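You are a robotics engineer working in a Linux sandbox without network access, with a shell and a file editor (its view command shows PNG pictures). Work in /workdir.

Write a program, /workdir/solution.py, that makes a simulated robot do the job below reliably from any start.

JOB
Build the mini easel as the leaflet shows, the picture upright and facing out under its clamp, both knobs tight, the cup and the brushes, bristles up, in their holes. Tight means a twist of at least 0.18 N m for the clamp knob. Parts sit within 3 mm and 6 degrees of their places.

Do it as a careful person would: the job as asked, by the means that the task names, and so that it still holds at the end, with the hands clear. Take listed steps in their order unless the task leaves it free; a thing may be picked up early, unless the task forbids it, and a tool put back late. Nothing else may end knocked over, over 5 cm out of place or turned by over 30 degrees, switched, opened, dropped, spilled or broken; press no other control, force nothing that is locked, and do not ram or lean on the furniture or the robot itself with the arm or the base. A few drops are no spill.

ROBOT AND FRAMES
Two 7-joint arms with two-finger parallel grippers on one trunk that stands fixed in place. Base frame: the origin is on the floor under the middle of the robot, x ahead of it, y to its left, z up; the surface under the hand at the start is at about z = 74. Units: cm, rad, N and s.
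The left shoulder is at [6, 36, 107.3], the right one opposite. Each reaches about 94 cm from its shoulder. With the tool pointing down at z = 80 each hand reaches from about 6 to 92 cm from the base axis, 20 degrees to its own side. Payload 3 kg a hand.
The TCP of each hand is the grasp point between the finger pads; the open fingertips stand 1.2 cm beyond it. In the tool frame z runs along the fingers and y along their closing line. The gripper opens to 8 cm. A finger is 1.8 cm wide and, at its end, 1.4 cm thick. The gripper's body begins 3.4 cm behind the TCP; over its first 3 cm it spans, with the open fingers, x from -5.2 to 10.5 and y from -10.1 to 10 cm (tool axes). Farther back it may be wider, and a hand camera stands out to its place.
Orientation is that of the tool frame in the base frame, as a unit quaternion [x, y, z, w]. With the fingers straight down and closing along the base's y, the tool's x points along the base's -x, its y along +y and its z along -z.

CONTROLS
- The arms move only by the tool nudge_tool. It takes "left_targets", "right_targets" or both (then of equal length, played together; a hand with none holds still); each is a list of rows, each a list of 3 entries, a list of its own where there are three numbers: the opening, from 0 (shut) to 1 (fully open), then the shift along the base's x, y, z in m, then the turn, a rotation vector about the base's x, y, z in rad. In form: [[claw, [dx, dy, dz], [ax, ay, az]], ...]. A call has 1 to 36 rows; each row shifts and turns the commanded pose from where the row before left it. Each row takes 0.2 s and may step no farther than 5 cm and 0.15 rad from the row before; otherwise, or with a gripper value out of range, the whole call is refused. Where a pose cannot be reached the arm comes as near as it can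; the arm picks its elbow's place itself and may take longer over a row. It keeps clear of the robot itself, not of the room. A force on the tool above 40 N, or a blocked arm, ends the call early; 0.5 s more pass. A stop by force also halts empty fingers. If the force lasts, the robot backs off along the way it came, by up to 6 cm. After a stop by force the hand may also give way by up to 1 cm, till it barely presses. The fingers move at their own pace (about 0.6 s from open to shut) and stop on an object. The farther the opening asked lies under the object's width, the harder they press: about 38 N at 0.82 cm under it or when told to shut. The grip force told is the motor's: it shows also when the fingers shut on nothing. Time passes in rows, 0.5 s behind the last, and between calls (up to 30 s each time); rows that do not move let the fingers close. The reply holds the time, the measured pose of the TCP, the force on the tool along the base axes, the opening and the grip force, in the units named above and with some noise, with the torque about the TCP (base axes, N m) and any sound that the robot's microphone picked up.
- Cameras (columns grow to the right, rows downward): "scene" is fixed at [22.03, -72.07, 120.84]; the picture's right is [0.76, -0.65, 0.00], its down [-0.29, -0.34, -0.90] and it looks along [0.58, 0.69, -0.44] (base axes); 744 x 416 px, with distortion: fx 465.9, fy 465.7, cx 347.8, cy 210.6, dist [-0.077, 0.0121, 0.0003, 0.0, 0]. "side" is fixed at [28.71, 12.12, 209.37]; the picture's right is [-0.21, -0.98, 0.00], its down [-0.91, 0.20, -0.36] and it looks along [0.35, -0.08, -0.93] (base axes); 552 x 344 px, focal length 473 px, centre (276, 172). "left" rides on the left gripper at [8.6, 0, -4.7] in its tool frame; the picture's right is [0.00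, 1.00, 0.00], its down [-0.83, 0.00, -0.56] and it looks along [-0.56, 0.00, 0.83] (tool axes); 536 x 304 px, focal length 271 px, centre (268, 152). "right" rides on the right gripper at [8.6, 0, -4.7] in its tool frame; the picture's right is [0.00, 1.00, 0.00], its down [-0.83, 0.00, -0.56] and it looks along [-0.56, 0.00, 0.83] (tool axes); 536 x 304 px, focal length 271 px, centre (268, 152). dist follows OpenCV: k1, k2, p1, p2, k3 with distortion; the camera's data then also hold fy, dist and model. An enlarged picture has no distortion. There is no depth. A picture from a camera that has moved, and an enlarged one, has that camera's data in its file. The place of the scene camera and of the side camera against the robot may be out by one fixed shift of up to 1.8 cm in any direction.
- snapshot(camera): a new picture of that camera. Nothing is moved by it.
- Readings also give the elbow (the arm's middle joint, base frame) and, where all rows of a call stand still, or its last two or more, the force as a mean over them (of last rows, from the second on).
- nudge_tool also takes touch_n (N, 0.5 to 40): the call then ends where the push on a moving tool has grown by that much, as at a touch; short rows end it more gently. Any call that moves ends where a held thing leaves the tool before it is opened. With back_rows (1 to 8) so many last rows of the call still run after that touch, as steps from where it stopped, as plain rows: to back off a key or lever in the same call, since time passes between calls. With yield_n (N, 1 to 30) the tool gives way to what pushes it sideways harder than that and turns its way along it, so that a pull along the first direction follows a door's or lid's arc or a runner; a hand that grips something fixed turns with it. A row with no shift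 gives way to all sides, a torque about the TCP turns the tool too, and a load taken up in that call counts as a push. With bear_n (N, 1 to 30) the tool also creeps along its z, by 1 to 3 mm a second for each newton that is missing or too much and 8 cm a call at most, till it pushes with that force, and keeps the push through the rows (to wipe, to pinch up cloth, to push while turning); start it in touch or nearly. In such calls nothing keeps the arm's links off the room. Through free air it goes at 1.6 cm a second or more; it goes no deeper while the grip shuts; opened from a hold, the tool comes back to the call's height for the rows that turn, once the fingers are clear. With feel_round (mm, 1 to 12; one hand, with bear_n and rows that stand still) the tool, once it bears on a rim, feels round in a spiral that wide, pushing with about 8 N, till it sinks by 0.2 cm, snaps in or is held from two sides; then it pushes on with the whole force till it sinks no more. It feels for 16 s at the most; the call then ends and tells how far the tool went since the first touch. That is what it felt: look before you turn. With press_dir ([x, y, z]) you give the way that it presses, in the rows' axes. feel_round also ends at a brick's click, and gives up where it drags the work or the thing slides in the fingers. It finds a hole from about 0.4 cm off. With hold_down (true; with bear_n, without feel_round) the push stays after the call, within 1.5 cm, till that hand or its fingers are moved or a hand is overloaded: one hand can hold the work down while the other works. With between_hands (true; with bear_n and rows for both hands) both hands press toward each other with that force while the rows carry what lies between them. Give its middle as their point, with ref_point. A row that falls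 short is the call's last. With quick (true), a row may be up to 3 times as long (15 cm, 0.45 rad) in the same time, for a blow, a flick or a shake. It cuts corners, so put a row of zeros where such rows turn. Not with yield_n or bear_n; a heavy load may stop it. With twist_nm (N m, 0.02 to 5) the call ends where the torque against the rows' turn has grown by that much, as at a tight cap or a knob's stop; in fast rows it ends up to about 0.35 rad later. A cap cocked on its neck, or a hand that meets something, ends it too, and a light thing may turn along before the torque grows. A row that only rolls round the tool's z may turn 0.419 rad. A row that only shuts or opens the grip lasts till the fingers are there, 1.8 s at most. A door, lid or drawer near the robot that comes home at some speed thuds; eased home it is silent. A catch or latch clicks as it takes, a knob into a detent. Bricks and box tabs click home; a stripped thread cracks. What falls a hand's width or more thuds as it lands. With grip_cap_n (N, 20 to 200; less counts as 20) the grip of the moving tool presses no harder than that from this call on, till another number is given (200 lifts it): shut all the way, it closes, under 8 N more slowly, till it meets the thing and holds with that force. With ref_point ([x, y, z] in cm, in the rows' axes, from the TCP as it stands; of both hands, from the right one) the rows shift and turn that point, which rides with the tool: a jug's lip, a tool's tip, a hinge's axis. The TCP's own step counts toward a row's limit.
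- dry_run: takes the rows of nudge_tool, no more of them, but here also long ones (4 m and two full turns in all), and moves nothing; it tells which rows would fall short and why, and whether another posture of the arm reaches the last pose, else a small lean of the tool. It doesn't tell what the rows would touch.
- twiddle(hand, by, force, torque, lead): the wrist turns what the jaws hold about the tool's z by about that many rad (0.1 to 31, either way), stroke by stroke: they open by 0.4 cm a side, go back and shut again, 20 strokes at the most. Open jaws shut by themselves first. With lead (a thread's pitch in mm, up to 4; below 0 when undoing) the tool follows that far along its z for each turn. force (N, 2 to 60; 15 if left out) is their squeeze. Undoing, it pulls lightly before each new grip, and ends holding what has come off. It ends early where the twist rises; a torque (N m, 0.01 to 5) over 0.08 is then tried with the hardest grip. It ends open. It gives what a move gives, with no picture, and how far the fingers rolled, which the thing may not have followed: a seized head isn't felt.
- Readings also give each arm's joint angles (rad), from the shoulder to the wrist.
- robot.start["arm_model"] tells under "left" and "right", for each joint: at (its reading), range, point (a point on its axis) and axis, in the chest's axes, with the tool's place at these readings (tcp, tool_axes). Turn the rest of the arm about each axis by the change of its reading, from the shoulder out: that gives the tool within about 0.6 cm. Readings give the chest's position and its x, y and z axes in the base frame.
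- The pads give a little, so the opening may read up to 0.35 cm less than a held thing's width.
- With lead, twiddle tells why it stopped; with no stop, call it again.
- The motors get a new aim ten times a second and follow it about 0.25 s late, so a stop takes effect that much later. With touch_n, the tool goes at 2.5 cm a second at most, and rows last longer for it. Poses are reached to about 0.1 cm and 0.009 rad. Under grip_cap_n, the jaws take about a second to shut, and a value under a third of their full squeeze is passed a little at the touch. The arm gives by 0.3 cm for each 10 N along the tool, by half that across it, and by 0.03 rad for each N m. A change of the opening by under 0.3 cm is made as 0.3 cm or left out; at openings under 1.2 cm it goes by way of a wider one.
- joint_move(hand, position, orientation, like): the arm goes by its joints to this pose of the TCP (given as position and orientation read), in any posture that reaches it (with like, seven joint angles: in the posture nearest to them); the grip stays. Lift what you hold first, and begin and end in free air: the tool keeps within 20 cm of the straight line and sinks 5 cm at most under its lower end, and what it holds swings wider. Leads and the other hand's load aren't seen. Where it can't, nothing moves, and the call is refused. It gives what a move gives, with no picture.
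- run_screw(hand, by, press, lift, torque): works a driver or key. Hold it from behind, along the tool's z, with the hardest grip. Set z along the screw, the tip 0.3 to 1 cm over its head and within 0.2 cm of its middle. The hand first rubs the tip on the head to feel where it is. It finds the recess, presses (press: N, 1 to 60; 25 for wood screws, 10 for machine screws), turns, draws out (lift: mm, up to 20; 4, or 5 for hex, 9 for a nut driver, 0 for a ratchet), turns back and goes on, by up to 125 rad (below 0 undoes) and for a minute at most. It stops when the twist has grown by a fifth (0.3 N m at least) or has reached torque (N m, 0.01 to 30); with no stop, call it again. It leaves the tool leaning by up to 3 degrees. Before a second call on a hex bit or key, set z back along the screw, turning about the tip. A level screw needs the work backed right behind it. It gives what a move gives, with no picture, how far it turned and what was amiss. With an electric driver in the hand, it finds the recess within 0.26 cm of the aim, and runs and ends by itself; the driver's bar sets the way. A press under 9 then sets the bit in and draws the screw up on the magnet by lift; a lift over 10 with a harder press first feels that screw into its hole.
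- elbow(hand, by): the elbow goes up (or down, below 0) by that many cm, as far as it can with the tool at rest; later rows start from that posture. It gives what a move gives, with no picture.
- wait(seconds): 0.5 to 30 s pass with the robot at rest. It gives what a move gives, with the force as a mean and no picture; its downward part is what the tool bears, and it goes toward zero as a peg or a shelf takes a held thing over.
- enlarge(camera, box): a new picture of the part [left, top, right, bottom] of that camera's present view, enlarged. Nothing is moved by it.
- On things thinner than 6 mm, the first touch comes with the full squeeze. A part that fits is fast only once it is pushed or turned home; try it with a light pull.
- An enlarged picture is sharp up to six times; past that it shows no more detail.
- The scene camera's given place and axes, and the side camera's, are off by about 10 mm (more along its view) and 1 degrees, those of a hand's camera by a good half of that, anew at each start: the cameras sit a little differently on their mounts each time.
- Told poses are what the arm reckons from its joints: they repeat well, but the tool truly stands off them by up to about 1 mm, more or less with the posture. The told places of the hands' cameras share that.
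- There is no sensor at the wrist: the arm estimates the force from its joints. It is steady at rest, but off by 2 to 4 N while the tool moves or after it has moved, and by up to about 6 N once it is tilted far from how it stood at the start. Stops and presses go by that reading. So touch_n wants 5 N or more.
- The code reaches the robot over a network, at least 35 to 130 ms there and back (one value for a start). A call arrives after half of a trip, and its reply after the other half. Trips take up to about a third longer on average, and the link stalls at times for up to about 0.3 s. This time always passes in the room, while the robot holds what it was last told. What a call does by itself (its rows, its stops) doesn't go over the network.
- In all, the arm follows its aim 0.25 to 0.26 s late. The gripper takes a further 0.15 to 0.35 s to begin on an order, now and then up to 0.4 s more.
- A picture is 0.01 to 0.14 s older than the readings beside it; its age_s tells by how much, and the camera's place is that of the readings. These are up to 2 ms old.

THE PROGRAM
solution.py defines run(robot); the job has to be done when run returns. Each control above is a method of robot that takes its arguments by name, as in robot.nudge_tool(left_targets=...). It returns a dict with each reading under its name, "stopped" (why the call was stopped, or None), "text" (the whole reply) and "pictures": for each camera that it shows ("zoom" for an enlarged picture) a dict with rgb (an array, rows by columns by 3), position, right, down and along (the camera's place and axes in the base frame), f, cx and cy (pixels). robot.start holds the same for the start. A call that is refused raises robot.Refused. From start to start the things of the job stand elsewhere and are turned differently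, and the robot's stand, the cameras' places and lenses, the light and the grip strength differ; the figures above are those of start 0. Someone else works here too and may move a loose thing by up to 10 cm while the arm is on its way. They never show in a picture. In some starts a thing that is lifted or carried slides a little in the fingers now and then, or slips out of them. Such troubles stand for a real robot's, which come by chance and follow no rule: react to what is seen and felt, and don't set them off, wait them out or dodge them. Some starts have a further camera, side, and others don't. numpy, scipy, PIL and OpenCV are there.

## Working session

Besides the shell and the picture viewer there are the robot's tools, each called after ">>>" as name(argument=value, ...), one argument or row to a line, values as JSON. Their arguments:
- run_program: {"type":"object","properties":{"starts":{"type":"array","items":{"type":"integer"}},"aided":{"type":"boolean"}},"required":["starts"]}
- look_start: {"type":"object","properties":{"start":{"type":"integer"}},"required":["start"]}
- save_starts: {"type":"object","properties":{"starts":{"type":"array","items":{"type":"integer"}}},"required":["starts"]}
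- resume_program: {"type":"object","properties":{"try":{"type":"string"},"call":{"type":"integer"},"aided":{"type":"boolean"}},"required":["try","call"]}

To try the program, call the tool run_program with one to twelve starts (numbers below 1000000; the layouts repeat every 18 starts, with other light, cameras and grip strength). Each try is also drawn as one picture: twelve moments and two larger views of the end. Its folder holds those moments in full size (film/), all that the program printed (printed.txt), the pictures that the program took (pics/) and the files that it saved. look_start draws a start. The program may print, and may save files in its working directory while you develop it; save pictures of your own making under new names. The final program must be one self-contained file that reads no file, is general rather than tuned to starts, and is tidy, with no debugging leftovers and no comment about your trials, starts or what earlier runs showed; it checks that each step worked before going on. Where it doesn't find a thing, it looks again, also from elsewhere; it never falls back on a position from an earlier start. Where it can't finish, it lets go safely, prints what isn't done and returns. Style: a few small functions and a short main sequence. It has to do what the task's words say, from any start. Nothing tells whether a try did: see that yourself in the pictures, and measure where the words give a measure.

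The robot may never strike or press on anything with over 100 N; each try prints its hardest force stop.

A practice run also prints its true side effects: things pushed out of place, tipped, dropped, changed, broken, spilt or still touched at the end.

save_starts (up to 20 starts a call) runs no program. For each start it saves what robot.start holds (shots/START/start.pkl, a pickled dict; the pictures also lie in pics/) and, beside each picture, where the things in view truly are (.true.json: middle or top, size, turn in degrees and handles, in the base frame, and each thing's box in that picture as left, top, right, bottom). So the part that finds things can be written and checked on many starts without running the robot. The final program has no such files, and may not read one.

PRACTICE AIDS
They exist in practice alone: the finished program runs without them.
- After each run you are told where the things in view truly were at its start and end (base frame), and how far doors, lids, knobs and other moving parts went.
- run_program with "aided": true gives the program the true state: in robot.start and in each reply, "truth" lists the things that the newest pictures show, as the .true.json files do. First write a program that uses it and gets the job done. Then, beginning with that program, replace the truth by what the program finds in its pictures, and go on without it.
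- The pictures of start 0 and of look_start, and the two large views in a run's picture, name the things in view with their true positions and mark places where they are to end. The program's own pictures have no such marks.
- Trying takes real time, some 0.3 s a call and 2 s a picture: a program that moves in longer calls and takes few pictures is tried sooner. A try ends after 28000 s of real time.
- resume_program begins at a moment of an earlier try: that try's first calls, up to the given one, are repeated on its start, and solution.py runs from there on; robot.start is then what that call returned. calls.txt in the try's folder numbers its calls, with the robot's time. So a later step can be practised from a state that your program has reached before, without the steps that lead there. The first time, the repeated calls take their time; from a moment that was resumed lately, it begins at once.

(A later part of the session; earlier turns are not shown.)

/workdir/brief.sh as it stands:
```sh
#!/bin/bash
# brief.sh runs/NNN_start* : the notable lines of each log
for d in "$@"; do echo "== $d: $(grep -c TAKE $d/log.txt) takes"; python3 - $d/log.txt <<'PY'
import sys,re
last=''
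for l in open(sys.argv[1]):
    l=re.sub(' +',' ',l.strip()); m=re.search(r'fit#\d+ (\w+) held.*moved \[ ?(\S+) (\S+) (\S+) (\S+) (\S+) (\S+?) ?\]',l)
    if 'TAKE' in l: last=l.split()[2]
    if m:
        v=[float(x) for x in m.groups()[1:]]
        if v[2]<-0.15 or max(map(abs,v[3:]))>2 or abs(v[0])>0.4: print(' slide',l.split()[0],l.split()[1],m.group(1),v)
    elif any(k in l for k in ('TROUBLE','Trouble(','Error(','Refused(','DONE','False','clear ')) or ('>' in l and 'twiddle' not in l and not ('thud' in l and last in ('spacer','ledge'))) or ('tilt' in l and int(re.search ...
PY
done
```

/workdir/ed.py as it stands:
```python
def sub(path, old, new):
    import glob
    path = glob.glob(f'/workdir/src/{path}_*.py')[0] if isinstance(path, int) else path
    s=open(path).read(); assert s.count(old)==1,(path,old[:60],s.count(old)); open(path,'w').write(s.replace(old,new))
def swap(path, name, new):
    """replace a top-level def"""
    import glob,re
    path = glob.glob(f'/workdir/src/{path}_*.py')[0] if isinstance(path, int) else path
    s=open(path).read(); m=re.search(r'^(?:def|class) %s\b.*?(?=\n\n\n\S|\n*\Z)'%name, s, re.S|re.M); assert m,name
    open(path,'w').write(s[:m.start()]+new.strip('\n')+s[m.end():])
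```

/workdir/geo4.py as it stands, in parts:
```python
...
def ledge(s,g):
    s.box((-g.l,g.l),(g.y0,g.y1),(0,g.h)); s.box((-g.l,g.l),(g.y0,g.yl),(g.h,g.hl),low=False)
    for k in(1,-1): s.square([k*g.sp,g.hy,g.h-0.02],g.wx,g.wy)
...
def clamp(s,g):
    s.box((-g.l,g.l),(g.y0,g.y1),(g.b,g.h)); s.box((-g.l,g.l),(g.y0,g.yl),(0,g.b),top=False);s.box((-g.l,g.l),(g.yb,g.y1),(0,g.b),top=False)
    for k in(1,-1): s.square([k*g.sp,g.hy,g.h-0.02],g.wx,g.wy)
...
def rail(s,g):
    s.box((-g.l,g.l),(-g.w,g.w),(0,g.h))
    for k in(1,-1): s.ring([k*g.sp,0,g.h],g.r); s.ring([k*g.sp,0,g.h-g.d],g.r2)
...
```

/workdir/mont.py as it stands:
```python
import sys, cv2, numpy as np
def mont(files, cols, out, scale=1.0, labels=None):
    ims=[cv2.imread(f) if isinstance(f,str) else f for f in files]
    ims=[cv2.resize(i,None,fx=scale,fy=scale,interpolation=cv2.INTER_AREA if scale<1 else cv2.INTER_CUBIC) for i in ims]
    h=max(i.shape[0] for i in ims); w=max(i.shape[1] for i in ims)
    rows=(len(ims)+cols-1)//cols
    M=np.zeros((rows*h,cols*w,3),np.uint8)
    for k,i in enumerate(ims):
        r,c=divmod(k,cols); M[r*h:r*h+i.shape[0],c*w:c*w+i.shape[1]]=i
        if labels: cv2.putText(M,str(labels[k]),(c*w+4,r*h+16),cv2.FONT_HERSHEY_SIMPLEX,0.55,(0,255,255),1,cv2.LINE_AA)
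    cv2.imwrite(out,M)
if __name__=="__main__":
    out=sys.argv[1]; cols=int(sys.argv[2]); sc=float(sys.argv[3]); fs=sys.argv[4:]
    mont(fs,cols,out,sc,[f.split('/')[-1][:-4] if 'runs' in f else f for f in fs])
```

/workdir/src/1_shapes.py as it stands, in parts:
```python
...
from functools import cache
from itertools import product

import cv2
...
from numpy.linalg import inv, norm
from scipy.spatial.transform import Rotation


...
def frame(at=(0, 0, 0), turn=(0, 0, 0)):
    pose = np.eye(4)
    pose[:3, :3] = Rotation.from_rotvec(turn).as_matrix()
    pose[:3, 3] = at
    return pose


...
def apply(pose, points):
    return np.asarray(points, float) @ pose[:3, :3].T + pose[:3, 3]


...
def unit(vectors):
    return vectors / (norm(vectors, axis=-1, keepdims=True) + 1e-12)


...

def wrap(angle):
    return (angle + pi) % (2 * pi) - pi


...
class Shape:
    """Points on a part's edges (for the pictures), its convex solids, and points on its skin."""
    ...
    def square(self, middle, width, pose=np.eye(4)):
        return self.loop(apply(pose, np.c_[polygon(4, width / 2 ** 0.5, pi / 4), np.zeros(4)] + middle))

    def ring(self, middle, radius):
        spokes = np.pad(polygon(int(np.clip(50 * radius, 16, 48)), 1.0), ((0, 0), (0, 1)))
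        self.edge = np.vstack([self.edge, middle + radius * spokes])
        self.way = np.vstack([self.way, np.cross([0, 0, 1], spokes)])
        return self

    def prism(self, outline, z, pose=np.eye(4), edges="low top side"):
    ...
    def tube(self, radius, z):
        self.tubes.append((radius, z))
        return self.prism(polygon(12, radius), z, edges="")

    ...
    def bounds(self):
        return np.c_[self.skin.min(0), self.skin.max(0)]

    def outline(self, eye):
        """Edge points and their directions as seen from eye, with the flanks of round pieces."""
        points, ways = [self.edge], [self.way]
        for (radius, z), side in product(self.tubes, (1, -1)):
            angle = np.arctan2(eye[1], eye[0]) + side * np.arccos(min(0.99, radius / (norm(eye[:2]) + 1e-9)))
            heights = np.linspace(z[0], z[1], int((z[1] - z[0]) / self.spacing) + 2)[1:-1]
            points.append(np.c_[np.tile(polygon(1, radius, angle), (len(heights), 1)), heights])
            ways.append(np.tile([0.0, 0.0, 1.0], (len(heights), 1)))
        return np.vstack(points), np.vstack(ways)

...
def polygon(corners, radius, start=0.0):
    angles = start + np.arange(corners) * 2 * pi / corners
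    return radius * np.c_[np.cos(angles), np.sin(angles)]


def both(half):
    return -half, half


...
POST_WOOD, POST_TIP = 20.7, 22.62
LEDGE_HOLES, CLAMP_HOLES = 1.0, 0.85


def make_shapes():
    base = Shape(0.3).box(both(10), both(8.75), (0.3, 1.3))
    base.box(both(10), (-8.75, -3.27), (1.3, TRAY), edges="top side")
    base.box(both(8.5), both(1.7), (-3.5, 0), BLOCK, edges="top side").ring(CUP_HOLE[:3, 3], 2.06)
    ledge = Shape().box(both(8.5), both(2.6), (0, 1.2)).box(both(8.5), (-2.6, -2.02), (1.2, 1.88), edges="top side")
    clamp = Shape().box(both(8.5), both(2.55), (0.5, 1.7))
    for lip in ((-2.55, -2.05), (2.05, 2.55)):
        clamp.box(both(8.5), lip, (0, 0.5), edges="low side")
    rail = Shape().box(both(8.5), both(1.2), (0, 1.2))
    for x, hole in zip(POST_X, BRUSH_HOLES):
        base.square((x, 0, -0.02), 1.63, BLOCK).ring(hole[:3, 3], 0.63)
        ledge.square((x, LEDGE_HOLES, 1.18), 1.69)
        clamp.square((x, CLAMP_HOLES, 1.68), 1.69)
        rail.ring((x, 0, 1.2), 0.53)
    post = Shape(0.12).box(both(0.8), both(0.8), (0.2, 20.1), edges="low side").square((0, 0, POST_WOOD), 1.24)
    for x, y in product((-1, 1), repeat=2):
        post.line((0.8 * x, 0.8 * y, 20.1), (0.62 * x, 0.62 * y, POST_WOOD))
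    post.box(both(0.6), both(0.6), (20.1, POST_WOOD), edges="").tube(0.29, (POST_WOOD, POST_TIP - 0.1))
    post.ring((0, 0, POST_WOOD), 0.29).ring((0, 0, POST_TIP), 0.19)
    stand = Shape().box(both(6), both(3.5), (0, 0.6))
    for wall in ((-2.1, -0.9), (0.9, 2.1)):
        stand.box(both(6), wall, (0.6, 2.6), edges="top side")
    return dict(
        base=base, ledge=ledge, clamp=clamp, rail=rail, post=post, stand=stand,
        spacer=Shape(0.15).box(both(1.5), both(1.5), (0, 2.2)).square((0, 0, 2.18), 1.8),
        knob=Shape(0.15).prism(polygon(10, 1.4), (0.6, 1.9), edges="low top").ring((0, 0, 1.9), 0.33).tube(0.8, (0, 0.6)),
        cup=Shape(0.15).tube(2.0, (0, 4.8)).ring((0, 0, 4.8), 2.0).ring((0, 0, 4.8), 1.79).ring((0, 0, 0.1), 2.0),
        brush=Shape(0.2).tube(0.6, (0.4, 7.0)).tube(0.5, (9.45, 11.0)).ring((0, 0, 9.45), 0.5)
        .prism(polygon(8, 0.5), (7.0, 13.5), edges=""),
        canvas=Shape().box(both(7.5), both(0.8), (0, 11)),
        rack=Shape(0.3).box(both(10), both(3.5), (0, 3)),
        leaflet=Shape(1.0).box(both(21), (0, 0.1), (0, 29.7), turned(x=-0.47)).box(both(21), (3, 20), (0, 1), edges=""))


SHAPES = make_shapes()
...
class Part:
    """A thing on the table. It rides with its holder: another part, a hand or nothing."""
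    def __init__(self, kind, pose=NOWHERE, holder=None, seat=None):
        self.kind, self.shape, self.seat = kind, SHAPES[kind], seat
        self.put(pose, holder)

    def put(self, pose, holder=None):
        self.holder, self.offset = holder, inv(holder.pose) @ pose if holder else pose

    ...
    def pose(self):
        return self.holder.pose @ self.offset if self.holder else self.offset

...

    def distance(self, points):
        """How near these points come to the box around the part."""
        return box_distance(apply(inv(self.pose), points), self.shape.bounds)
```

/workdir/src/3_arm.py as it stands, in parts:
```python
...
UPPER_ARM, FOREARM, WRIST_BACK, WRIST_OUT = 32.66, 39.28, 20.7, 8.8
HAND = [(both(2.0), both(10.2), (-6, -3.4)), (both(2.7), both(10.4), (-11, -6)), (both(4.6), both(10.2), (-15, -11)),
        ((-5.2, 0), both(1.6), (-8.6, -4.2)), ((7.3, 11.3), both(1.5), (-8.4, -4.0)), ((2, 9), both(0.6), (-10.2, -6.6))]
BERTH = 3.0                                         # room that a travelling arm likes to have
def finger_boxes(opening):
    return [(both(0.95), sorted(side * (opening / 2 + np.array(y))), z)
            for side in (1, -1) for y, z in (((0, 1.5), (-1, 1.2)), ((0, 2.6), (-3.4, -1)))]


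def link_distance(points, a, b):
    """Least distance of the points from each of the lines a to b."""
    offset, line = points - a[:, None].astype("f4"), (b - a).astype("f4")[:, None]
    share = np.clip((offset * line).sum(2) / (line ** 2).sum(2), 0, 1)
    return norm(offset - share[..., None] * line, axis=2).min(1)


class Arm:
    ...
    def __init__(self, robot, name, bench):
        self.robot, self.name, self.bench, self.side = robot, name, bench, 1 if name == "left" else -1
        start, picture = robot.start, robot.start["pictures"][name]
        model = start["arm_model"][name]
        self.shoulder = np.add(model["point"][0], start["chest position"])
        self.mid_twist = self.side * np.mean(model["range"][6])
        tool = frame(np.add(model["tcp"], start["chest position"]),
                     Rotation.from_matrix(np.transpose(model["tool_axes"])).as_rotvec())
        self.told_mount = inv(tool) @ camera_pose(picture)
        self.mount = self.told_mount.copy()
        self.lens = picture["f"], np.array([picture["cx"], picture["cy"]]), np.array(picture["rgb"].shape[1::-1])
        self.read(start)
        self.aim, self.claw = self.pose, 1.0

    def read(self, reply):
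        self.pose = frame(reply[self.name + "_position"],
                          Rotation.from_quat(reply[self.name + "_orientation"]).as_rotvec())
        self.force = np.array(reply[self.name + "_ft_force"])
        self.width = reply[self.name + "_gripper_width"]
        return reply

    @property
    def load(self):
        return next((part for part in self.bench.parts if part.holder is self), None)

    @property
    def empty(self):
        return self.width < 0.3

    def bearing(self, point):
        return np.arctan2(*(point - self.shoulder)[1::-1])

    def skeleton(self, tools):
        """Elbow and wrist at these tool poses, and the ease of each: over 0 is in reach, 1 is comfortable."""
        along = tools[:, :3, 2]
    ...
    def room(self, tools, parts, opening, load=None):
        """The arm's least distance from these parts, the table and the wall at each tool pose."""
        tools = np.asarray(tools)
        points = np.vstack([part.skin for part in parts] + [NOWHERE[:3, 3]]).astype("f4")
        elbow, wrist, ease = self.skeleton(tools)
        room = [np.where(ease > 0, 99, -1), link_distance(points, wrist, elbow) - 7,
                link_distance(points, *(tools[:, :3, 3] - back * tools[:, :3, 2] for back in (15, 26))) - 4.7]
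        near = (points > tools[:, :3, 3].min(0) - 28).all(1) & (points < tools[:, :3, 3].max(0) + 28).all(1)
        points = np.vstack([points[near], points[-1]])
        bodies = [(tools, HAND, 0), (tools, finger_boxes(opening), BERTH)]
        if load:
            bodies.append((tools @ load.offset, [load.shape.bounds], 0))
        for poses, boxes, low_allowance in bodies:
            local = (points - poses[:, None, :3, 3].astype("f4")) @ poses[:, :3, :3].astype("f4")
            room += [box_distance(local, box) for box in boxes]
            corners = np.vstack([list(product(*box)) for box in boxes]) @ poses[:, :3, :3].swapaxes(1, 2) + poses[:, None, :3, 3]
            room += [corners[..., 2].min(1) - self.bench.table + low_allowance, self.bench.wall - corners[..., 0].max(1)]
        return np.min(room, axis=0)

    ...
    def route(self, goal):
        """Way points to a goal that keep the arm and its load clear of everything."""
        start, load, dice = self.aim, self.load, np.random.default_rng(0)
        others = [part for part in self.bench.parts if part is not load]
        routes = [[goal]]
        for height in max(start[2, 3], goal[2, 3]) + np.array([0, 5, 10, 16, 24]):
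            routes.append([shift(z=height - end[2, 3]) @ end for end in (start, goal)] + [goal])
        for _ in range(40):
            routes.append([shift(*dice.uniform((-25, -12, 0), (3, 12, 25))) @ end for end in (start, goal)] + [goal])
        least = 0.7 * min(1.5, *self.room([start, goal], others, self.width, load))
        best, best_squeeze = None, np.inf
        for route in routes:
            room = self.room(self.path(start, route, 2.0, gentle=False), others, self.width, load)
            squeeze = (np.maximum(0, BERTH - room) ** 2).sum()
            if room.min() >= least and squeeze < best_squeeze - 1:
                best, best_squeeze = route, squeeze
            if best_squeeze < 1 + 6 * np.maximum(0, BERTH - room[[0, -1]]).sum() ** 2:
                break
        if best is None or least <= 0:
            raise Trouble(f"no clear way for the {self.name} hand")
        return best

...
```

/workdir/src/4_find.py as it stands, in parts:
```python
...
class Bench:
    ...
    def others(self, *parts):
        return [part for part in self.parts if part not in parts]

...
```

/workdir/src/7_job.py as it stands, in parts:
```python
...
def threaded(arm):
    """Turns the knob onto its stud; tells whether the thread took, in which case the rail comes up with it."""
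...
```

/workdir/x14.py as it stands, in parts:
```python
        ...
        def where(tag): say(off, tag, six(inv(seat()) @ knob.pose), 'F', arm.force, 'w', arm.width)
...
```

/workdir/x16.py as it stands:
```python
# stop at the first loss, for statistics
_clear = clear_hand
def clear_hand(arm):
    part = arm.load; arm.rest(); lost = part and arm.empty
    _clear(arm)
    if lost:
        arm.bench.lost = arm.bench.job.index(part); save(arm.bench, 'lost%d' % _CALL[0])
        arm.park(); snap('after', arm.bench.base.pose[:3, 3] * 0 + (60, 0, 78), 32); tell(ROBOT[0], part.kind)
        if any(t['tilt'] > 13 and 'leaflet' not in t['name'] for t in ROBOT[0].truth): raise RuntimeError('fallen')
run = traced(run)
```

```bash
cd /workdir && ./brief.sh runs/040_*
```

```text
== runs/040_start10: 18 takes
  ledge [124] > nudge_tool {'touch_n': 8} stopped in row 7 (left hand): the held thing left the tool; the commanded pose is now the measured one []
  ledge [125] TROUBLE the ledge came down on something
  ledge [126] clear ledge 0.0 [57.91 39.97 79.66]
  ledge [453] TROUBLE the left hand did not arrive: stopped in row 12 (left hand): the held thing left the tool; the commanded pose is now the measured one
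  ledge [454] clear ledge 0.0 [ 61.7 40.13 104.85]
 slide [605] fit#53 clamp [-0.01, 0.03, -0.32, 0.02, 0.12, 0.07]
  brush [871] DONE []
== runs/040_start11: 14 takes
  cup [581] > nudge_tool {'touch_n': 12} ['the right forearm leant on something, up to 21 N']
  cup [582] > nudge_tool {} ['the right forearm leant on something, up to 21 N']
 slide [587] fit#83 cup [0.04, -0.02, -0.51, 0.17, -0.07, 0.0]
  brush [680] DONE []
== runs/040_start12: 14 takes
 slide [120] fit#2 base [0.06, 0.12, -0.18, 0.01, -0.24, -1.06]
  brush [688] DONE ['a knob is not tight']
== runs/040_start13: 15 takes
  brush [694] DONE []
== runs/040_start4: 14 takes
  base [157] TROUBLE the fingers met something at the base
  base [158] clear None 4.5 [63.49 1.66 79.37]
  knob [662] THREADED False
  knob [677] THREADED False
  knob [692] THREADED False
  knob [707] THREADED False
  knob [722] THREADED False
  knob [737] THREADED False
  knob [752] THREADED False
  knob [756] TROUBLE no clear way for the right hand
  knob [757] clear knob 2.66 [ 65.42 -10.21 101.01]
  knob [760] > nudge_tool {} ['right hand out of reach, approached as far as the arm can: row 3 (row 3: joint 7 at its end (1 is at the shoulder); short by 1.1 cm and 0.0 rad)']
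  knob [761] run:1289 persist:1278 clear_hand:1398 clear_hand:1219 travel:539 route:512 Trouble('no clear way for the right hand')
== runs/040_start5: 17 takes
  brush [743] DONE []
```

```bash
cd /workdir
echo "--- 4"; sed -n '/^\[1[45][0-9]\]/p' runs/040_start4/log.txt | cut -c1-190; awk '/TAKE knob/{c++} c>=1' runs/040_start4/log.txt | grep -v "bring  " | sed -n '1,48p' | cut -c1-190; echo "--- 12";  awk '/TAKE knob/{c++} c>=1' runs/040_start12/log.txt | grep "twiddle\|bring\|THREAD\|knob" | head -40 | cut -c1-190; echo "--- 11"; grep -A8 "TAKE cup" runs/040_start11/log.txt | cut -c1-190
```

```text
--- 4
[143]   fit#4 knob held 0.88/100 0.10/-35 0.27/-5 0.07/-40 0.09/-31 0.03/-37 moved [-0.03 -0.08  0.24 -0.01  0.06  0.01] at [ 44.03 -10.4   80.26]
[148]   bring TOUCH [-0.09  0.04  0.59 -0.12  0.06  0.35] F [ 0.6 -1.   1.4]
[150] TAKE base right merit 0.75 from [ 66.86   2.66 103.78] to [ 58.  -4. -90.] grasp [0.   3.16 3.93]
[155]   fit#5 base  0.81/145 moved [-0.18  0.08  0.   -0.   -0.   -0.05] at [66.82  2.46 74.  ]
[157] TROUBLE the fingers met something at the base
[158]   clear None 4.5 [63.49  1.66 79.37]
[127] TAKE knob right merit 0.89 from [ 52.01 -10.16  41.26] to [ 50. -44.   0.] grasp [0.  0.  1.5]
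[135]   fit#3 knob  0.87/51 moved [-0.05 -0.19  0.    0.    0.   -0.1 ] at [ 52.1  -10.34  74.  ]
[139]   width 2.7 F [0.1 0.2 1.5]
[143]   fit#4 knob held 0.88/100 0.10/-35 0.27/-5 0.07/-40 0.09/-31 0.03/-37 moved [-0.03 -0.08  0.24 -0.01  0.06  0.01] at [ 44.03 -10.4   80.26]
[148]   bring TOUCH [-0.09  0.04  0.59 -0.12  0.06  0.35] F [ 0.6 -1.   1.4]
[150] TAKE base right merit 0.75 from [ 66.86   2.66 103.78] to [ 58.  -4. -90.] grasp [0.   3.16 3.93]
[155]   fit#5 base  0.81/145 moved [-0.18  0.08  0.   -0.   -0.   -0.05] at [66.82  2.46 74.  ]
[157] TROUBLE the fingers met something at the base
[158]   clear None 4.5 [63.49  1.66 79.37]
[212] found [('base', 58.7, -1.8, 100), ('spacer', 55.6, 28.5, 42), ('spacer', 45.2, 7.3, -62), ('ledge', 45.7, 44.3, -135), ('clamp', 50.8, -27.5, -4), ('rail', 38.7, -8.9, -97), ('knob', 4
[212] SAVED s0
[212] TAKE base right merit 0.73 from [58.71 -1.85 99.96] to [ 58.  -4. -90.] grasp [0.   3.16 3.93]
[220]   fit#6 base  0.78/182 moved [-0.08  0.12  0.   -0.   -0.    0.  ] at [58.61 -1.95 74.  ]
[224]   width 3.38 F [ 1.7 -1.1 -5.1]
[228]   fit#7 base held 0.95/194 0.21/-35 0.10/-79 0.22/-33 0.09/-86 0.08/-91 moved [-0.06  0.11  0.21 -0.06  0.15  0.45] at [54.37  2.01 80.13]
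[234]   bring TOUCH [ 0.1   0.13  0.6  -0.14  0.14 -0.18] F [ 0.8 -0.9 -3.3]
[260]   calib share 0.95
[260]   calib share 0.95
[260]   calib share 0.95
[260]   mount right [ 0.89  0.98 -0.22  0.18  0.23  0.09]
[287]   calib share 0.90
[287]   calib share 0.90
[287]   calib share 0.90
[287]   mount left [ 0.09  0.5   0.23 -0.5   0.07 -0.12]
[287] SAVED s1
[287] TAKE post left merit 0.88 from [  71.19   32.92 -120.23] to [ 60.71 -10.11  -0.31] grasp [ 0.    0.   19.55]
[292]   fit#8 post  0.67/57 0.76/83 moved [ 0.04  0.17  0.03 -0.24  0.7  -2.2 ] at [71.31 32.8  74.43]
[296]   width 1.55 F [-0.2  0.1 -0.8]
[300]   fit#9 post held 0.91/79 0.54/43 0.52/40 0.49/35 0.43/27 0.43/27 moved [ 0.01 -0.06  0.03 -0.03 -0.16  0.02] at [63.19 32.81 80.28]
[304]   fit#10 base  0.85/259 moved [-0.   -0.14  0.09 -0.    0.    0.01] at [57.86 -4.09 74.09]
[307]   fit#11 base  0.92/62 moved [ 0.07  0.02  0.03 -0.   -0.   -0.02] at [57.87 -4.16 74.11]
[319]   fit#12 post  0.92/109 moved [-0.01  0.03  0.19 -0.07  0.12 -0.18] at [ 60.61 -10.15  75.87]
[319]   SEATED post True
[320]    TRUE post [62.8, -10.2, 86.8] yaw -1.0 tilt 11 [75.5, 98.1]
[320]    TRUE post [68.6, 27.9, 85.7] yaw -121.0 tilt 0 [74.4, 97.1]
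[320] SAVED s2
[320] TAKE post left merit 1.00 from [ 68.42  28.17 -30.23] to [ 60.65   1.83 -90.06] grasp [ 0.    0.   19.55]
[325]   fit#13 post  0.76/81 moved [ 0.07 -0.24  0.01  0.08  0.93  0.03] at [68.36 27.93 74.41]
[329]   width 1.55 F [ 0.4 -1.2 -2. ]
[333]   fit#14 post held 0.84/84 0.56/52 0.43/29 0.40/24 0.37/17 0.36/15 moved [ 0.15 -0.02  0.04  0.05 -0.48  0.01] at [72.47 23.81 80.33]
[337]   fit#15 base  0.85/284 moved [-0.08  0.08 -0.11 -0.    0.    0.01] at [57.95 -4.08 74.  ]
[340]   fit#16 base  0.91/299 moved [ 0.    0.03  0.03 -0.    0.    0.01] at [57.98 -4.08 74.03]
[352]   fit#17 post  0.91/107 moved [ 0.06 -0.    0.21 -0.09 -0.05  0.12] at [60.78  1.84 75.8 ]
[352]   SEATED post True
[353]    TRUE post [62.8, -10.2, 86.8] yaw -1.0 tilt 11 [75.5, 98.1]
[353]    TRUE post [62.9, 1.8, 86.8] yaw 179.0 tilt 11 [75.5, 98.1]
[353] SAVED s3
[353] TAKE spacer left merit 0.43 from [ 55.55  28.49 -48.09] to [63.93  1.89 -0.3 ] grasp [0.   0.   1.45]
--- 12
[480] TAKE knob left merit 0.76 from [ 40.44   6.71 -32.06] to [ 64.6    6.26 -88.2 ] grasp [0.  0.  1.5]
[488]   fit#59 knob  0.92/54 moved [ 0.15 -0.16  0.    0.    0.    0.21] at [40.48  6.49 74.  ]
[496]   fit#60 knob held 0.85/78 0.11/-33 0.27/-6 0.06/-42 0.07/-41 0.05/-39 moved [-0.12  0.1   0.15 -0.01 -0.04 -0.  ] at [32.45  6.61 80.19]
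[509]   bring  [-0.06 -0.    0.    0.29  0.21 -0.42] F [-0.4  0.  -0.6]
[511]   bring  [-0.01 -0.1   0.02  0.2   0.13 -0.43] F [ 0.3 -1.2 -0.1]
[513]   bring TOUCH [ 0.02  0.01  0.54  0.2   0.13 -0.43] F [-0.6 -0.1  0.5]
[520]   THREADED True
[521]    > twiddle {'hand': 'left', 'by': 31, 'torque': 0.3, 'lead': 1.0}  ['fingers rolled: 16.755', 'strokes: 6']
[522]    > twiddle {'hand': 'left', 'by': 31, 'torque': 0.3, 'lead': 1.0}  ['fingers rolled: 15.708', 'strokes: 6']
[523]    > twiddle {'hand': 'left', 'by': 31, 'torque': 0.3, 'lead': 1.0} the twist at the wrist rose to the torque asked for ['fingers rolled: 4.102', 'strokes: 4']
[524]    > twiddle {'hand': 'left', 'by': 31, 'torque': 0.3, 'lead': 1.0} the twist at the wrist rose to the torque asked for ['fingers rolled: 0.035', 'strokes: 2']
[525]    > twiddle {'hand': 'left', 'by': 31, 'torque': 0.3, 'lead': 1.0} the twist at the wrist rose to the torque asked for ['fingers rolled: 0.035', 'strokes: 2']
[531]   fit#69 knob  0.93/59 moved [-0.17 -0.    0.09  0.14 -0.33 -0.18] at [64.7   5.93 97.35]
[531]   SEATED knob True
[532]    TRUE knob [35.5, -7.8, 74.9] yaw 157.0 tilt 0 [74.0, 75.9]
[532]    TRUE knob [65.0, 5.9, 98.2] yaw 171.0 tilt 10 [96.9, 99.4]
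[532] TAKE knob right merit 0.72 from [35.05 -7.84 38.82] to [64.7  -5.92 90.32] grasp [0.  0.  1.5]
[540]   fit#70 knob  0.96/60 moved [ 0.41 -0.34  0.   -0.   -0.   -6.85] at [35.58 -7.85 74.  ]
[548]   fit#71 knob held 0.91/73 0.12/-32 0.29/-2 0.26/-7 0.06/-43 0.03/-40 moved [-0.09 -0.06  0.03 -0.01 -0.19 -0.01] at [31.62 -7.94 80.08]
[561]   bring  [  0.01   0.07   0.11  -0.09   0.15 179.91] F [ 0.2 -0.8  0. ]
[563]   bring  [ -0.05  -0.04  -0.08   0.04   0.28 179.91] F [ 0.4 -1.7  0.4]
[565]   bring  [  0.02  -0.     0.42   0.17  -0.1  179.92] F [ 1.6 -1.   7.4]
[572]   THREADED True
[573]    > twiddle {'hand': 'right', 'by': 31, 'torque': 0.3, 'lead': 1.0}  ['fingers rolled: 17.279', 'strokes: 7']
[574]    > twiddle {'hand': 'right', 'by': 31, 'torque': 0.3, 'lead': 1.0}  ['fingers rolled: 15.533', 'strokes: 6']
[575]    > twiddle {'hand': 'right', 'by': 31, 'torque': 0.3, 'lead': 1.0} the twist at the wrist rose to the torque asked for ['fingers rolled: 3.648', 'strokes: 4']
[581]   fit#80 knob  0.91/57 moved [ 0.09  0.01 -0.07 -0.28  0.36  0.13] at [65.03 -6.09 97.18]
[581]   SEATED knob True
[582]    TRUE knob [65.0, -6.0, 98.2] yaw -169.0 tilt 10 [96.9, 99.4]
[582]    TRUE knob [64.9, 5.9, 98.2] yaw 171.0 tilt 10 [96.9, 99.4]
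[607]   bring  [ 0.03  0.01 -0.01 -0.33  0.05 90.03] F [0.2 0.  0.2]
[609]   bring  [-0.   -0.01 -0.   -0.33  0.05 90.03] F [-1.2 -0.5 -0.9]
[611]   bring TOUCH [ 0.02 -0.05  0.62 -0.33  0.05 89.92] F [-0.8  0.7  0.4]
[640]   bring  [-0.06 -0.01 -0.02  0.05  0.05 59.78] F [-1.2  0.5 -1.2]
[642]   bring  [ 0.06 -0.01 -0.02  0.05  0.05 59.78] F [-1.   0.4 -1.5]
[644]   bring TOUCH [ 0.01  0.01  0.29  0.05  0.05 59.78] F [ 0.7 -2.  -0.4]
[674]   bring  [  0.03   0.03   0.11   0.12  -0.12 119.98] F [ 0.3  1.1 -0.7]
[676]   bring  [  0.01  -0.05  -0.04   0.12  -0.12 119.98] F [-0.5 -0.4  0.6]
[678]   bring  [  0.05   0.03   0.32   0.23  -0.42 119.98] F [0.2 1.9 5.8]
[688] DONE ['a knob is not tight']
--- 11
[573] TAKE cup right merit 0.77 from [ 73.6  -15.14 120.  ] to [55.96 -6.43 30.4 ] grasp [0. 0. 4.]
[579]   fit#82 cup  0.95/120 moved [-0.03 -0.25  0.   -0.    0.   -0.  ] at [ 73.84 -15.04  74.  ]
[581]    > nudge_tool {'touch_n': 12}  ['the right forearm leant on something, up to 21 N']
[582]    > nudge_tool {}  ['the right forearm leant on something, up to 21 N']
[583]   width 3.91 F [ 0.6  0.7 -1.5]
[587]   fit#83 cup held 0.71/89 0.90/151 0.49/60 0.42/38 0.34/12 0.29/-2 moved [ 0.04 -0.02 -0.51  0.17 -0.07  0.  ] at [ 77.88 -23.    79.44]
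[592]   fit#84 base  0.92/227 moved [-0.06  0.09  0.03  0.    0.   -0.09] at [61.97 -0.12 74.09]
[595]   fit#85 base  0.91/209 moved [ 0.   -0.01  0.04  0.    0.   -0.02] at [61.96 -0.12 74.13]
[597]   bring  [  0.06   0.03  -0.01  -0.22   0.34 120.46] F [ 1.7  2.4 -1.7]
```

```bash
cd /workdir && awk '/TAKE knob/{c++} c>=2' runs/040_start4/log.txt | sed -n '1,52p' | cut -c1-170; ls runs/040_start4 | grep "fit0[789]" | tr '\n' ' '; python3 mont.py /tmp/m.png 2 1 runs/040_start11/pics/000_scene.png runs/040_start4/pics/000_side.png
```

```text
[578] TAKE knob right merit 0.73 from [43.27 25.62 76.12] to [64.75  1.79 17.35] grasp [0.  0.  1.5]
[583]   fit#64 knob  0.82/46 moved [-0.03 -0.27  0.    0.    0.   -3.92] at [43.52 25.52 74.  ]
[587]   width 2.74 F [ 1.1 -1.4  1.6]
[591]   fit#65 knob held 0.94/104 0.11/-33 0.27/-6 0.08/-39 0.07/-36 0.03/-37 moved [-0.07 -0.01  0.3   0.01 -0.13 -0.  ] at [43.51 25.42 80.26]
[595]   fit#66 base  0.92/16 moved [-0.   -0.06  0.01  0.    0.    0.1 ] at [57.96 -4.13 74.12]
[596]   fit#67 rail  0.99/79 moved [-0.02 -0.12 -0.   -0.01  0.01 -0.14] at [64.61 -4.12 96.16]
[597]   fit#68 post  0.91/16 moved [-0.    0.    0.    0.01  0.06 -0.  ] at [60.76  1.78 75.84]
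[597]   tips [-6.07  0.3  22.77] [ 5.92  0.35 22.75]
[600]   fit#69 base  0.92/15 moved [ 0.02 -0.01 -0.    0.    0.   -0.01] at [57.94 -4.16 74.12]
[601]   fit#70 rail  0.98/79 moved [-0.   -0.01 -0.01 -0.    0.01  0.03] at [64.6  -4.14 96.15]
[602]   fit#71 post  0.92/16 moved [-0.    0.    0.    0.02  0.05 -0.  ] at [60.75  1.75 75.83]
[602]   tips [-6.07  0.3  22.77] [ 5.92  0.36 22.75]
[604]   bring  [ -0.05  -0.03   0.01   0.39  -0.05 108.02] F [ 1.9 -1.4  2.4]
[606]   bring  [  0.03   0.03   0.04   0.39  -0.05 108.02] F [ 1.4 -2.2  1.7]
[608]   bring TOUCH [ -0.05  -0.03   0.5    0.29  -0.15 108.01] F [ 2.2 -2.5  2.5]
[611]   fit#72 rail  0.88/36 moved [-0.01 -0.07  0.    0.02 -0.01 -0.27] at [64.67 -4.15 96.14]
[614]   fit#73 rail  0.23/-5 0.86/33 moved [-0.03 -0.04  0.78  0.16 -0.45 -0.09] at [64.86 -4.19 96.9 ]
[615]   THREADED True
[616]    > twiddle {'hand': 'right', 'by': 31, 'torque': 0.3, 'lead': 1.0}  ['fingers rolled: 15.882', 'strokes: 6']
[617]    > twiddle {'hand': 'right', 'by': 31, 'torque': 0.3, 'lead': 1.0}  ['fingers rolled: 15.708', 'strokes: 6']
[618]    > twiddle {'hand': 'right', 'by': 31, 'torque': 0.3, 'lead': 1.0} the twist at the wrist rose to the torque asked for ['fingers rolled: 5.009', 'strokes: 4']
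[624]   fit#74 knob  0.95/59 moved [-0.1   0.03 -0.11 -0.24 -1.43  0.05] at [64.84  1.85 97.24]
[624]   SEATED knob True
[625]    TRUE knob [49.9, -43.9, 74.9] yaw 54.0 tilt 0 [74.0, 75.9]
[625]    TRUE knob [64.8, 1.9, 98.2] yaw -139.0 tilt 10 [96.9, 99.5]
[625] SAVED s10
[625] TAKE knob right merit 0.76 from [ 49.99 -43.79  -0.02] to [ 64.55 -10.22  89.23] grasp [0.  0.  1.5]
[630]   fit#75 knob  0.79/44 moved [-0.04 -0.12  0.    0.    0.   -0.2 ] at [ 49.95 -43.92  74.  ]
[634]   width 2.7 F [ 0.4 -0.2  0.3]
[638]   fit#76 knob held 0.87/91 0.13/-30 0.26/-8 0.09/-37 0.09/-33 0.01/-39 moved [-0.09 -0.01  0.33 -0.02 -0.14  0.  ] at [ 49.84 -43.94  80.23]
[642]   fit#77 base  0.91/239 moved [-0.04  0.11 -0.04  0.    0.   -0.22] at [58.05 -4.12 74.08]
[643]   fit#78 rail  0.92/45 moved [ 0.05  0.07  0.01 -0.01  0.02  0.56] at [64.71 -4.09 96.12]
[644]   fit#79 post  0.45/4 0.94/17 moved [ 0.01  0.    0.   -0.   -0.41 -0.  ] at [ 60.73 -10.13  75.79]
[644]   tips [-6.13  0.27 22.77] [ 5.87  0.24 22.76]
[647]   fit#80 base  0.91/209 moved [-0.02  0.01  0.01 -0.    0.    0.03] at [58.06 -4.09 74.09]
[648]   fit#81 rail  0.88/52 moved [-0.01  0.09  0.01  0.02  0.01  0.64] at [64.63 -4.07 96.15]
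[649]   fit#82 post  0.94/17 moved [ 0.   -0.    0.   -0.01 -0.29 -0.  ] at [ 60.74 -10.11  75.81]
[649]   tips [-6.12  0.11 22.78] [ 5.88  0.27 22.77]
[651]   bring  [ -0.05  -0.01   0.01   0.12   0.11 179.19] F [ 0.  -0.7  1.5]
[653]   bring  [  0.05   0.06  -0.02   0.12   0.11 179.19] F [-0.2 -1.5  1. ]
[655]   bring TOUCH [  0.01  -0.04   0.52  -0.    -0.01 179.18] F [ 0.  -1.5  1.9]
[658]   fit#83 rail  0.94/61 moved [-0.05 -0.05  0.01  0.04  0.01  0.29] at [64.68 -4.12 96.16]
[661]   fit#84 rail  0.94/61 0.08/-15 moved [-0.03  0.02  0.18 -0.06  0.34  0.45] at [64.69 -4.15 96.34]
[662]   THREADED False
[664]   bring  [   0.07   -0.01   -0.05    1.05   -1.03 -155.14] F [ 1.  -1.1  1. ]
[666]   bring  [  -0.07   -0.01   -0.04    1.05   -1.03 -155.14] F [ 1.1 -1.1  1. ]
[668]   bring  [   0.01   -0.02    0.1     1.05   -1.03 -155.14] F [ 0.8 -2.1  2.7]
[670]   bring  [   0.03    0.11    0.51    1.06   -0.36 -155.13] F [ 2.4 -2.3 10.1]
[673]   fit#85 rail  0.83/57 moved [-0.11 -0.06  0.01  0.01  0.02 -0.09] at [64.74 -4.23 96.15]
[676]   fit#86 rail  0.85/62 0.85/63 moved [ 0.    0.01  0.16 -0.12  0.22  0.33] at [64.76 -4.23 96.31]
[677]   THREADED False
[679]   bring  [  -0.05   -0.09   -0.01    1.07   -0.39 -129.29] F [ 0.5 -1.5  1.2]
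fit070_rail.jpg fit071_post.jpg fit072_rail.jpg fit073_rail.jpg fit074_knob.jpg fit075_knob.jpg fit076_knob.jpg fit077_base.jpg fit078_rail.jpg fit079_post.jpg fit080_base.jpg fit081_rail.jpg fit082_post.jpg fit083_rail.jpg fit084_rail.jpg fit085_rail.jpg fit086_rail.jpg fit087_rail.jpg fit088_rail.jpg fit089_rail.jpg fit090_rail.jpg fit091_rail.jpg fit092_rail.jpg fit093_rail.jpg fit094_rail.jpg fit095_rail.jpg fit096_rail.jpg 
```

View /tmp/m.png

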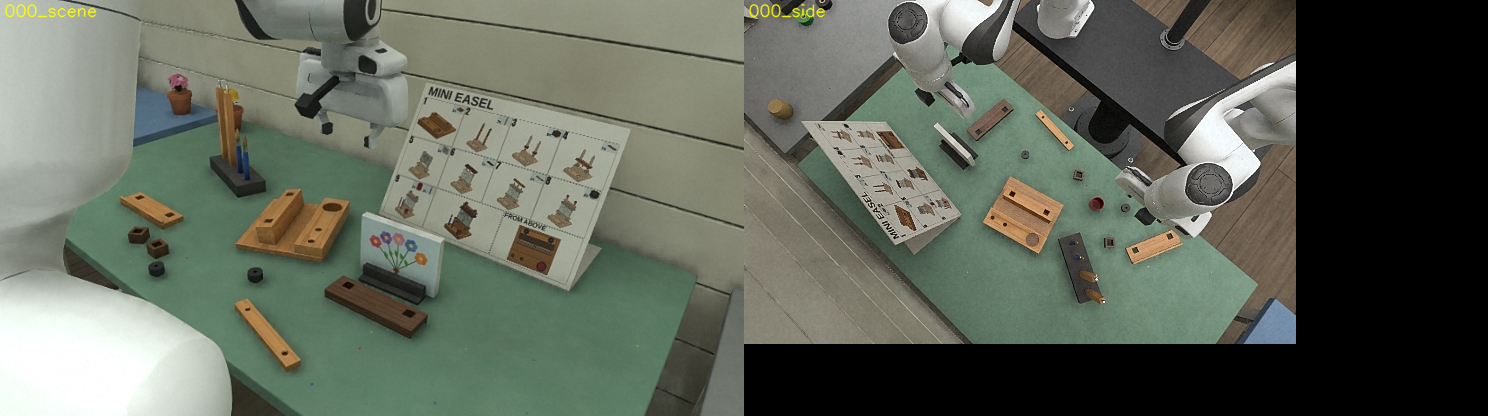

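```bash
cd /workdir && rm -rf src_old3 && cp -r src src_old3
python3 - <<'E'
from ed import *
# ---- shapes
sub(1,'from itertools import product\n','from itertools import product\n')
sub(1,'from scipy.spatial.transform import Rotation\n','from scipy.ndimage import map_coordinates\nfrom scipy.spatial.transform import Rotation\n')
sub(1,'''def wrap(angle):''','''def tilt(pose):
    return np.arccos(np.clip(pose[2, 2], -1, 1))


def wrap(angle):''')
sub(1,'''    def outline(self, eye):''','''    @property
    def middle(self):
        return self.bounds.mean(1)

    def outline(self, eye):''')
sub(1,'''LEDGE_HOLES, CLAMP_HOLES = 1.0, 0.85
''','''LEDGE_HOLES, CLAMP_HOLES = 1.0, 0.85
# The gripper's body and camera in the tool frame.
HAND = [(both(2.0), both(10.2), (-6, -3.4)), (both(2.7), both(10.4), (-11, -6)), (both(4.6), both(10.2), (-15, -11)),
        ((-5.2, 0), both(1.6), (-8.6, -4.2)), ((7.3, 11.3), both(1.5), (-8.4, -4.0)), ((2, 9), both(0.6), (-10.2, -6.6))]
''')
sub(1,'''        ledge.square((x, LEDGE_HOLES, 1.18), 1.69)
        clamp.square((x, CLAMP_HOLES, 1.68), 1.69)
        rail.ring((x, 0, 1.2), 0.53)
''','''        ledge.square((x, LEDGE_HOLES, 1.18), 1.69).square((x, LEDGE_HOLES, 0.02), 1.8)
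        clamp.square((x, CLAMP_HOLES, 1.68), 1.69).square((x, CLAMP_HOLES, 0.52), 1.8)
        rail.ring((x, 0, 1.2), 0.53).ring((x, 0, 0), 0.53)
''')
sub(1,'''    return dict(
        base=base, ledge=ledge, clamp=clamp, rail=rail, post=post, stand=stand,
        spacer=Shape(0.15).box(both(1.5), both(1.5), (0, 2.2)).square((0, 0, 2.18), 1.8),
        knob=Shape(0.15).prism(polygon(10, 1.4), (0.6, 1.9), edges="low top").ring((0, 0, 1.9), 0.33).tube(0.8, (0, 0.6)),
''','''    knob = Shape(0.15).prism(polygon(10, 1.4), (0.6, 1.9), edges="low top").tube(0.8, (0, 0.6))
    knob.ring((0, 0, 1.9), 0.33).ring((0, 0, 0), 0.33).ring((0, 0, 0), 0.8)
    hand = Shape().tube(4.7, (-26, -15)).box(both(0.95), both(4.5), (-3.4, 1.2))
    for box in HAND:
        hand.box(*box)
    return dict(
        base=base, ledge=ledge, clamp=clamp, rail=rail, post=post, stand=stand, knob=knob, hand=hand,
        spacer=Shape(0.15).box(both(1.5), both(1.5), (0, 2.2)).square((0, 0, 2.18), 1.8).square((0, 0, 0.02), 1.8),
''')
sub(1,'''        self.kind, self.shape, self.seat = kind, SHAPES[kind], seat
        self.put(pose, holder)
''','''        self.kind, self.shape, self.seat = kind, SHAPES[kind], seat
        self.put(pose, holder)
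        self.home = self.offset, holder
''')
sub(1,'''    def distance(self, points):''','''    @property
    def middle(self):
        return apply(self.pose, self.shape.middle)

    def distance(self, points):''')
# ---- arm
s=open('src/3_arm.py').read(); a=s.index('HAND = ['); b=s.index('BERTH ='); open('src/3_arm.py','w').write(s[:a]+s[b:])
sub(3,'''        self.aim, self.claw = self.pose, 1.0
''','''        self.aim, self.claw, self.hand = self.pose, 1.0, Part("hand", self.pose, self)
''')
sub(3,'''    @property
    def empty(self):''','''    @property
    def partner(self):
        return self.bench.arms[self.name == "left"]

    @property
    def empty(self):''')
sub(3,'''        room = [np.where(ease > 0, 99, -1), link_distance(points, wrist, elbow) - 7,
''','''        bulge = 7.5 * unit(np.cross(tools[:, :3, 2], tools[:, :3, 3] - wrist))
        room = [np.where(ease > 0, 99, -1), link_distance(points, wrist, elbow) - 7,
                link_distance(points, wrist + bulge, (wrist + bulge + elbow) / 2) - 5.5,
''')
sub(3,'''        bodies = [(tools, HAND, 0), (tools, finger_boxes(opening), BERTH)]
        if load:
            bodies.append((tools @ load.offset, [load.shape.bounds], 0))
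        for poses, boxes, low_allowance in bodies:''','''        bodies = [(tools, HAND, 1), (tools, finger_boxes(opening), 15)]
        if load:
            bodies.append((tools @ load.offset, [load.shape.bounds], 1))
        for poses, boxes, low_scale in bodies:''')
sub(3,'room += [corners[..., 2].min(1) - self.bench.table + low_allowance,','room += [(corners[..., 2].min(1) - self.bench.table) * low_scale,')
sub(3,'others = [part for part in self.bench.parts if part is not load]','others = self.bench.others(load) + [self.partner.hand]')
sub(3,'''        least = 0.7 * min(1.5, *self.room([start, goal], others, self.width, load))
''','''        ends = self.room([start, goal], others, self.width, load)
        least, escape = 0.7 * np.clip(ends.min(), 0.2, 1.5), 2 * (ends[0] < 0.2)
''')
sub(3,'if room.min() >= least and','if room[escape:].min(initial=least) >= least and')
sub(3,'if best is None or least <= 0:','if best is None:')
E
python3 - <<'E'
import numpy as np
along=np.array([0,0,-1.]); d=np.array([8.8,0,-20.7]); print(np.cross(along,d))
E
```

```text
[ 0.  -8.8  0. ]
```

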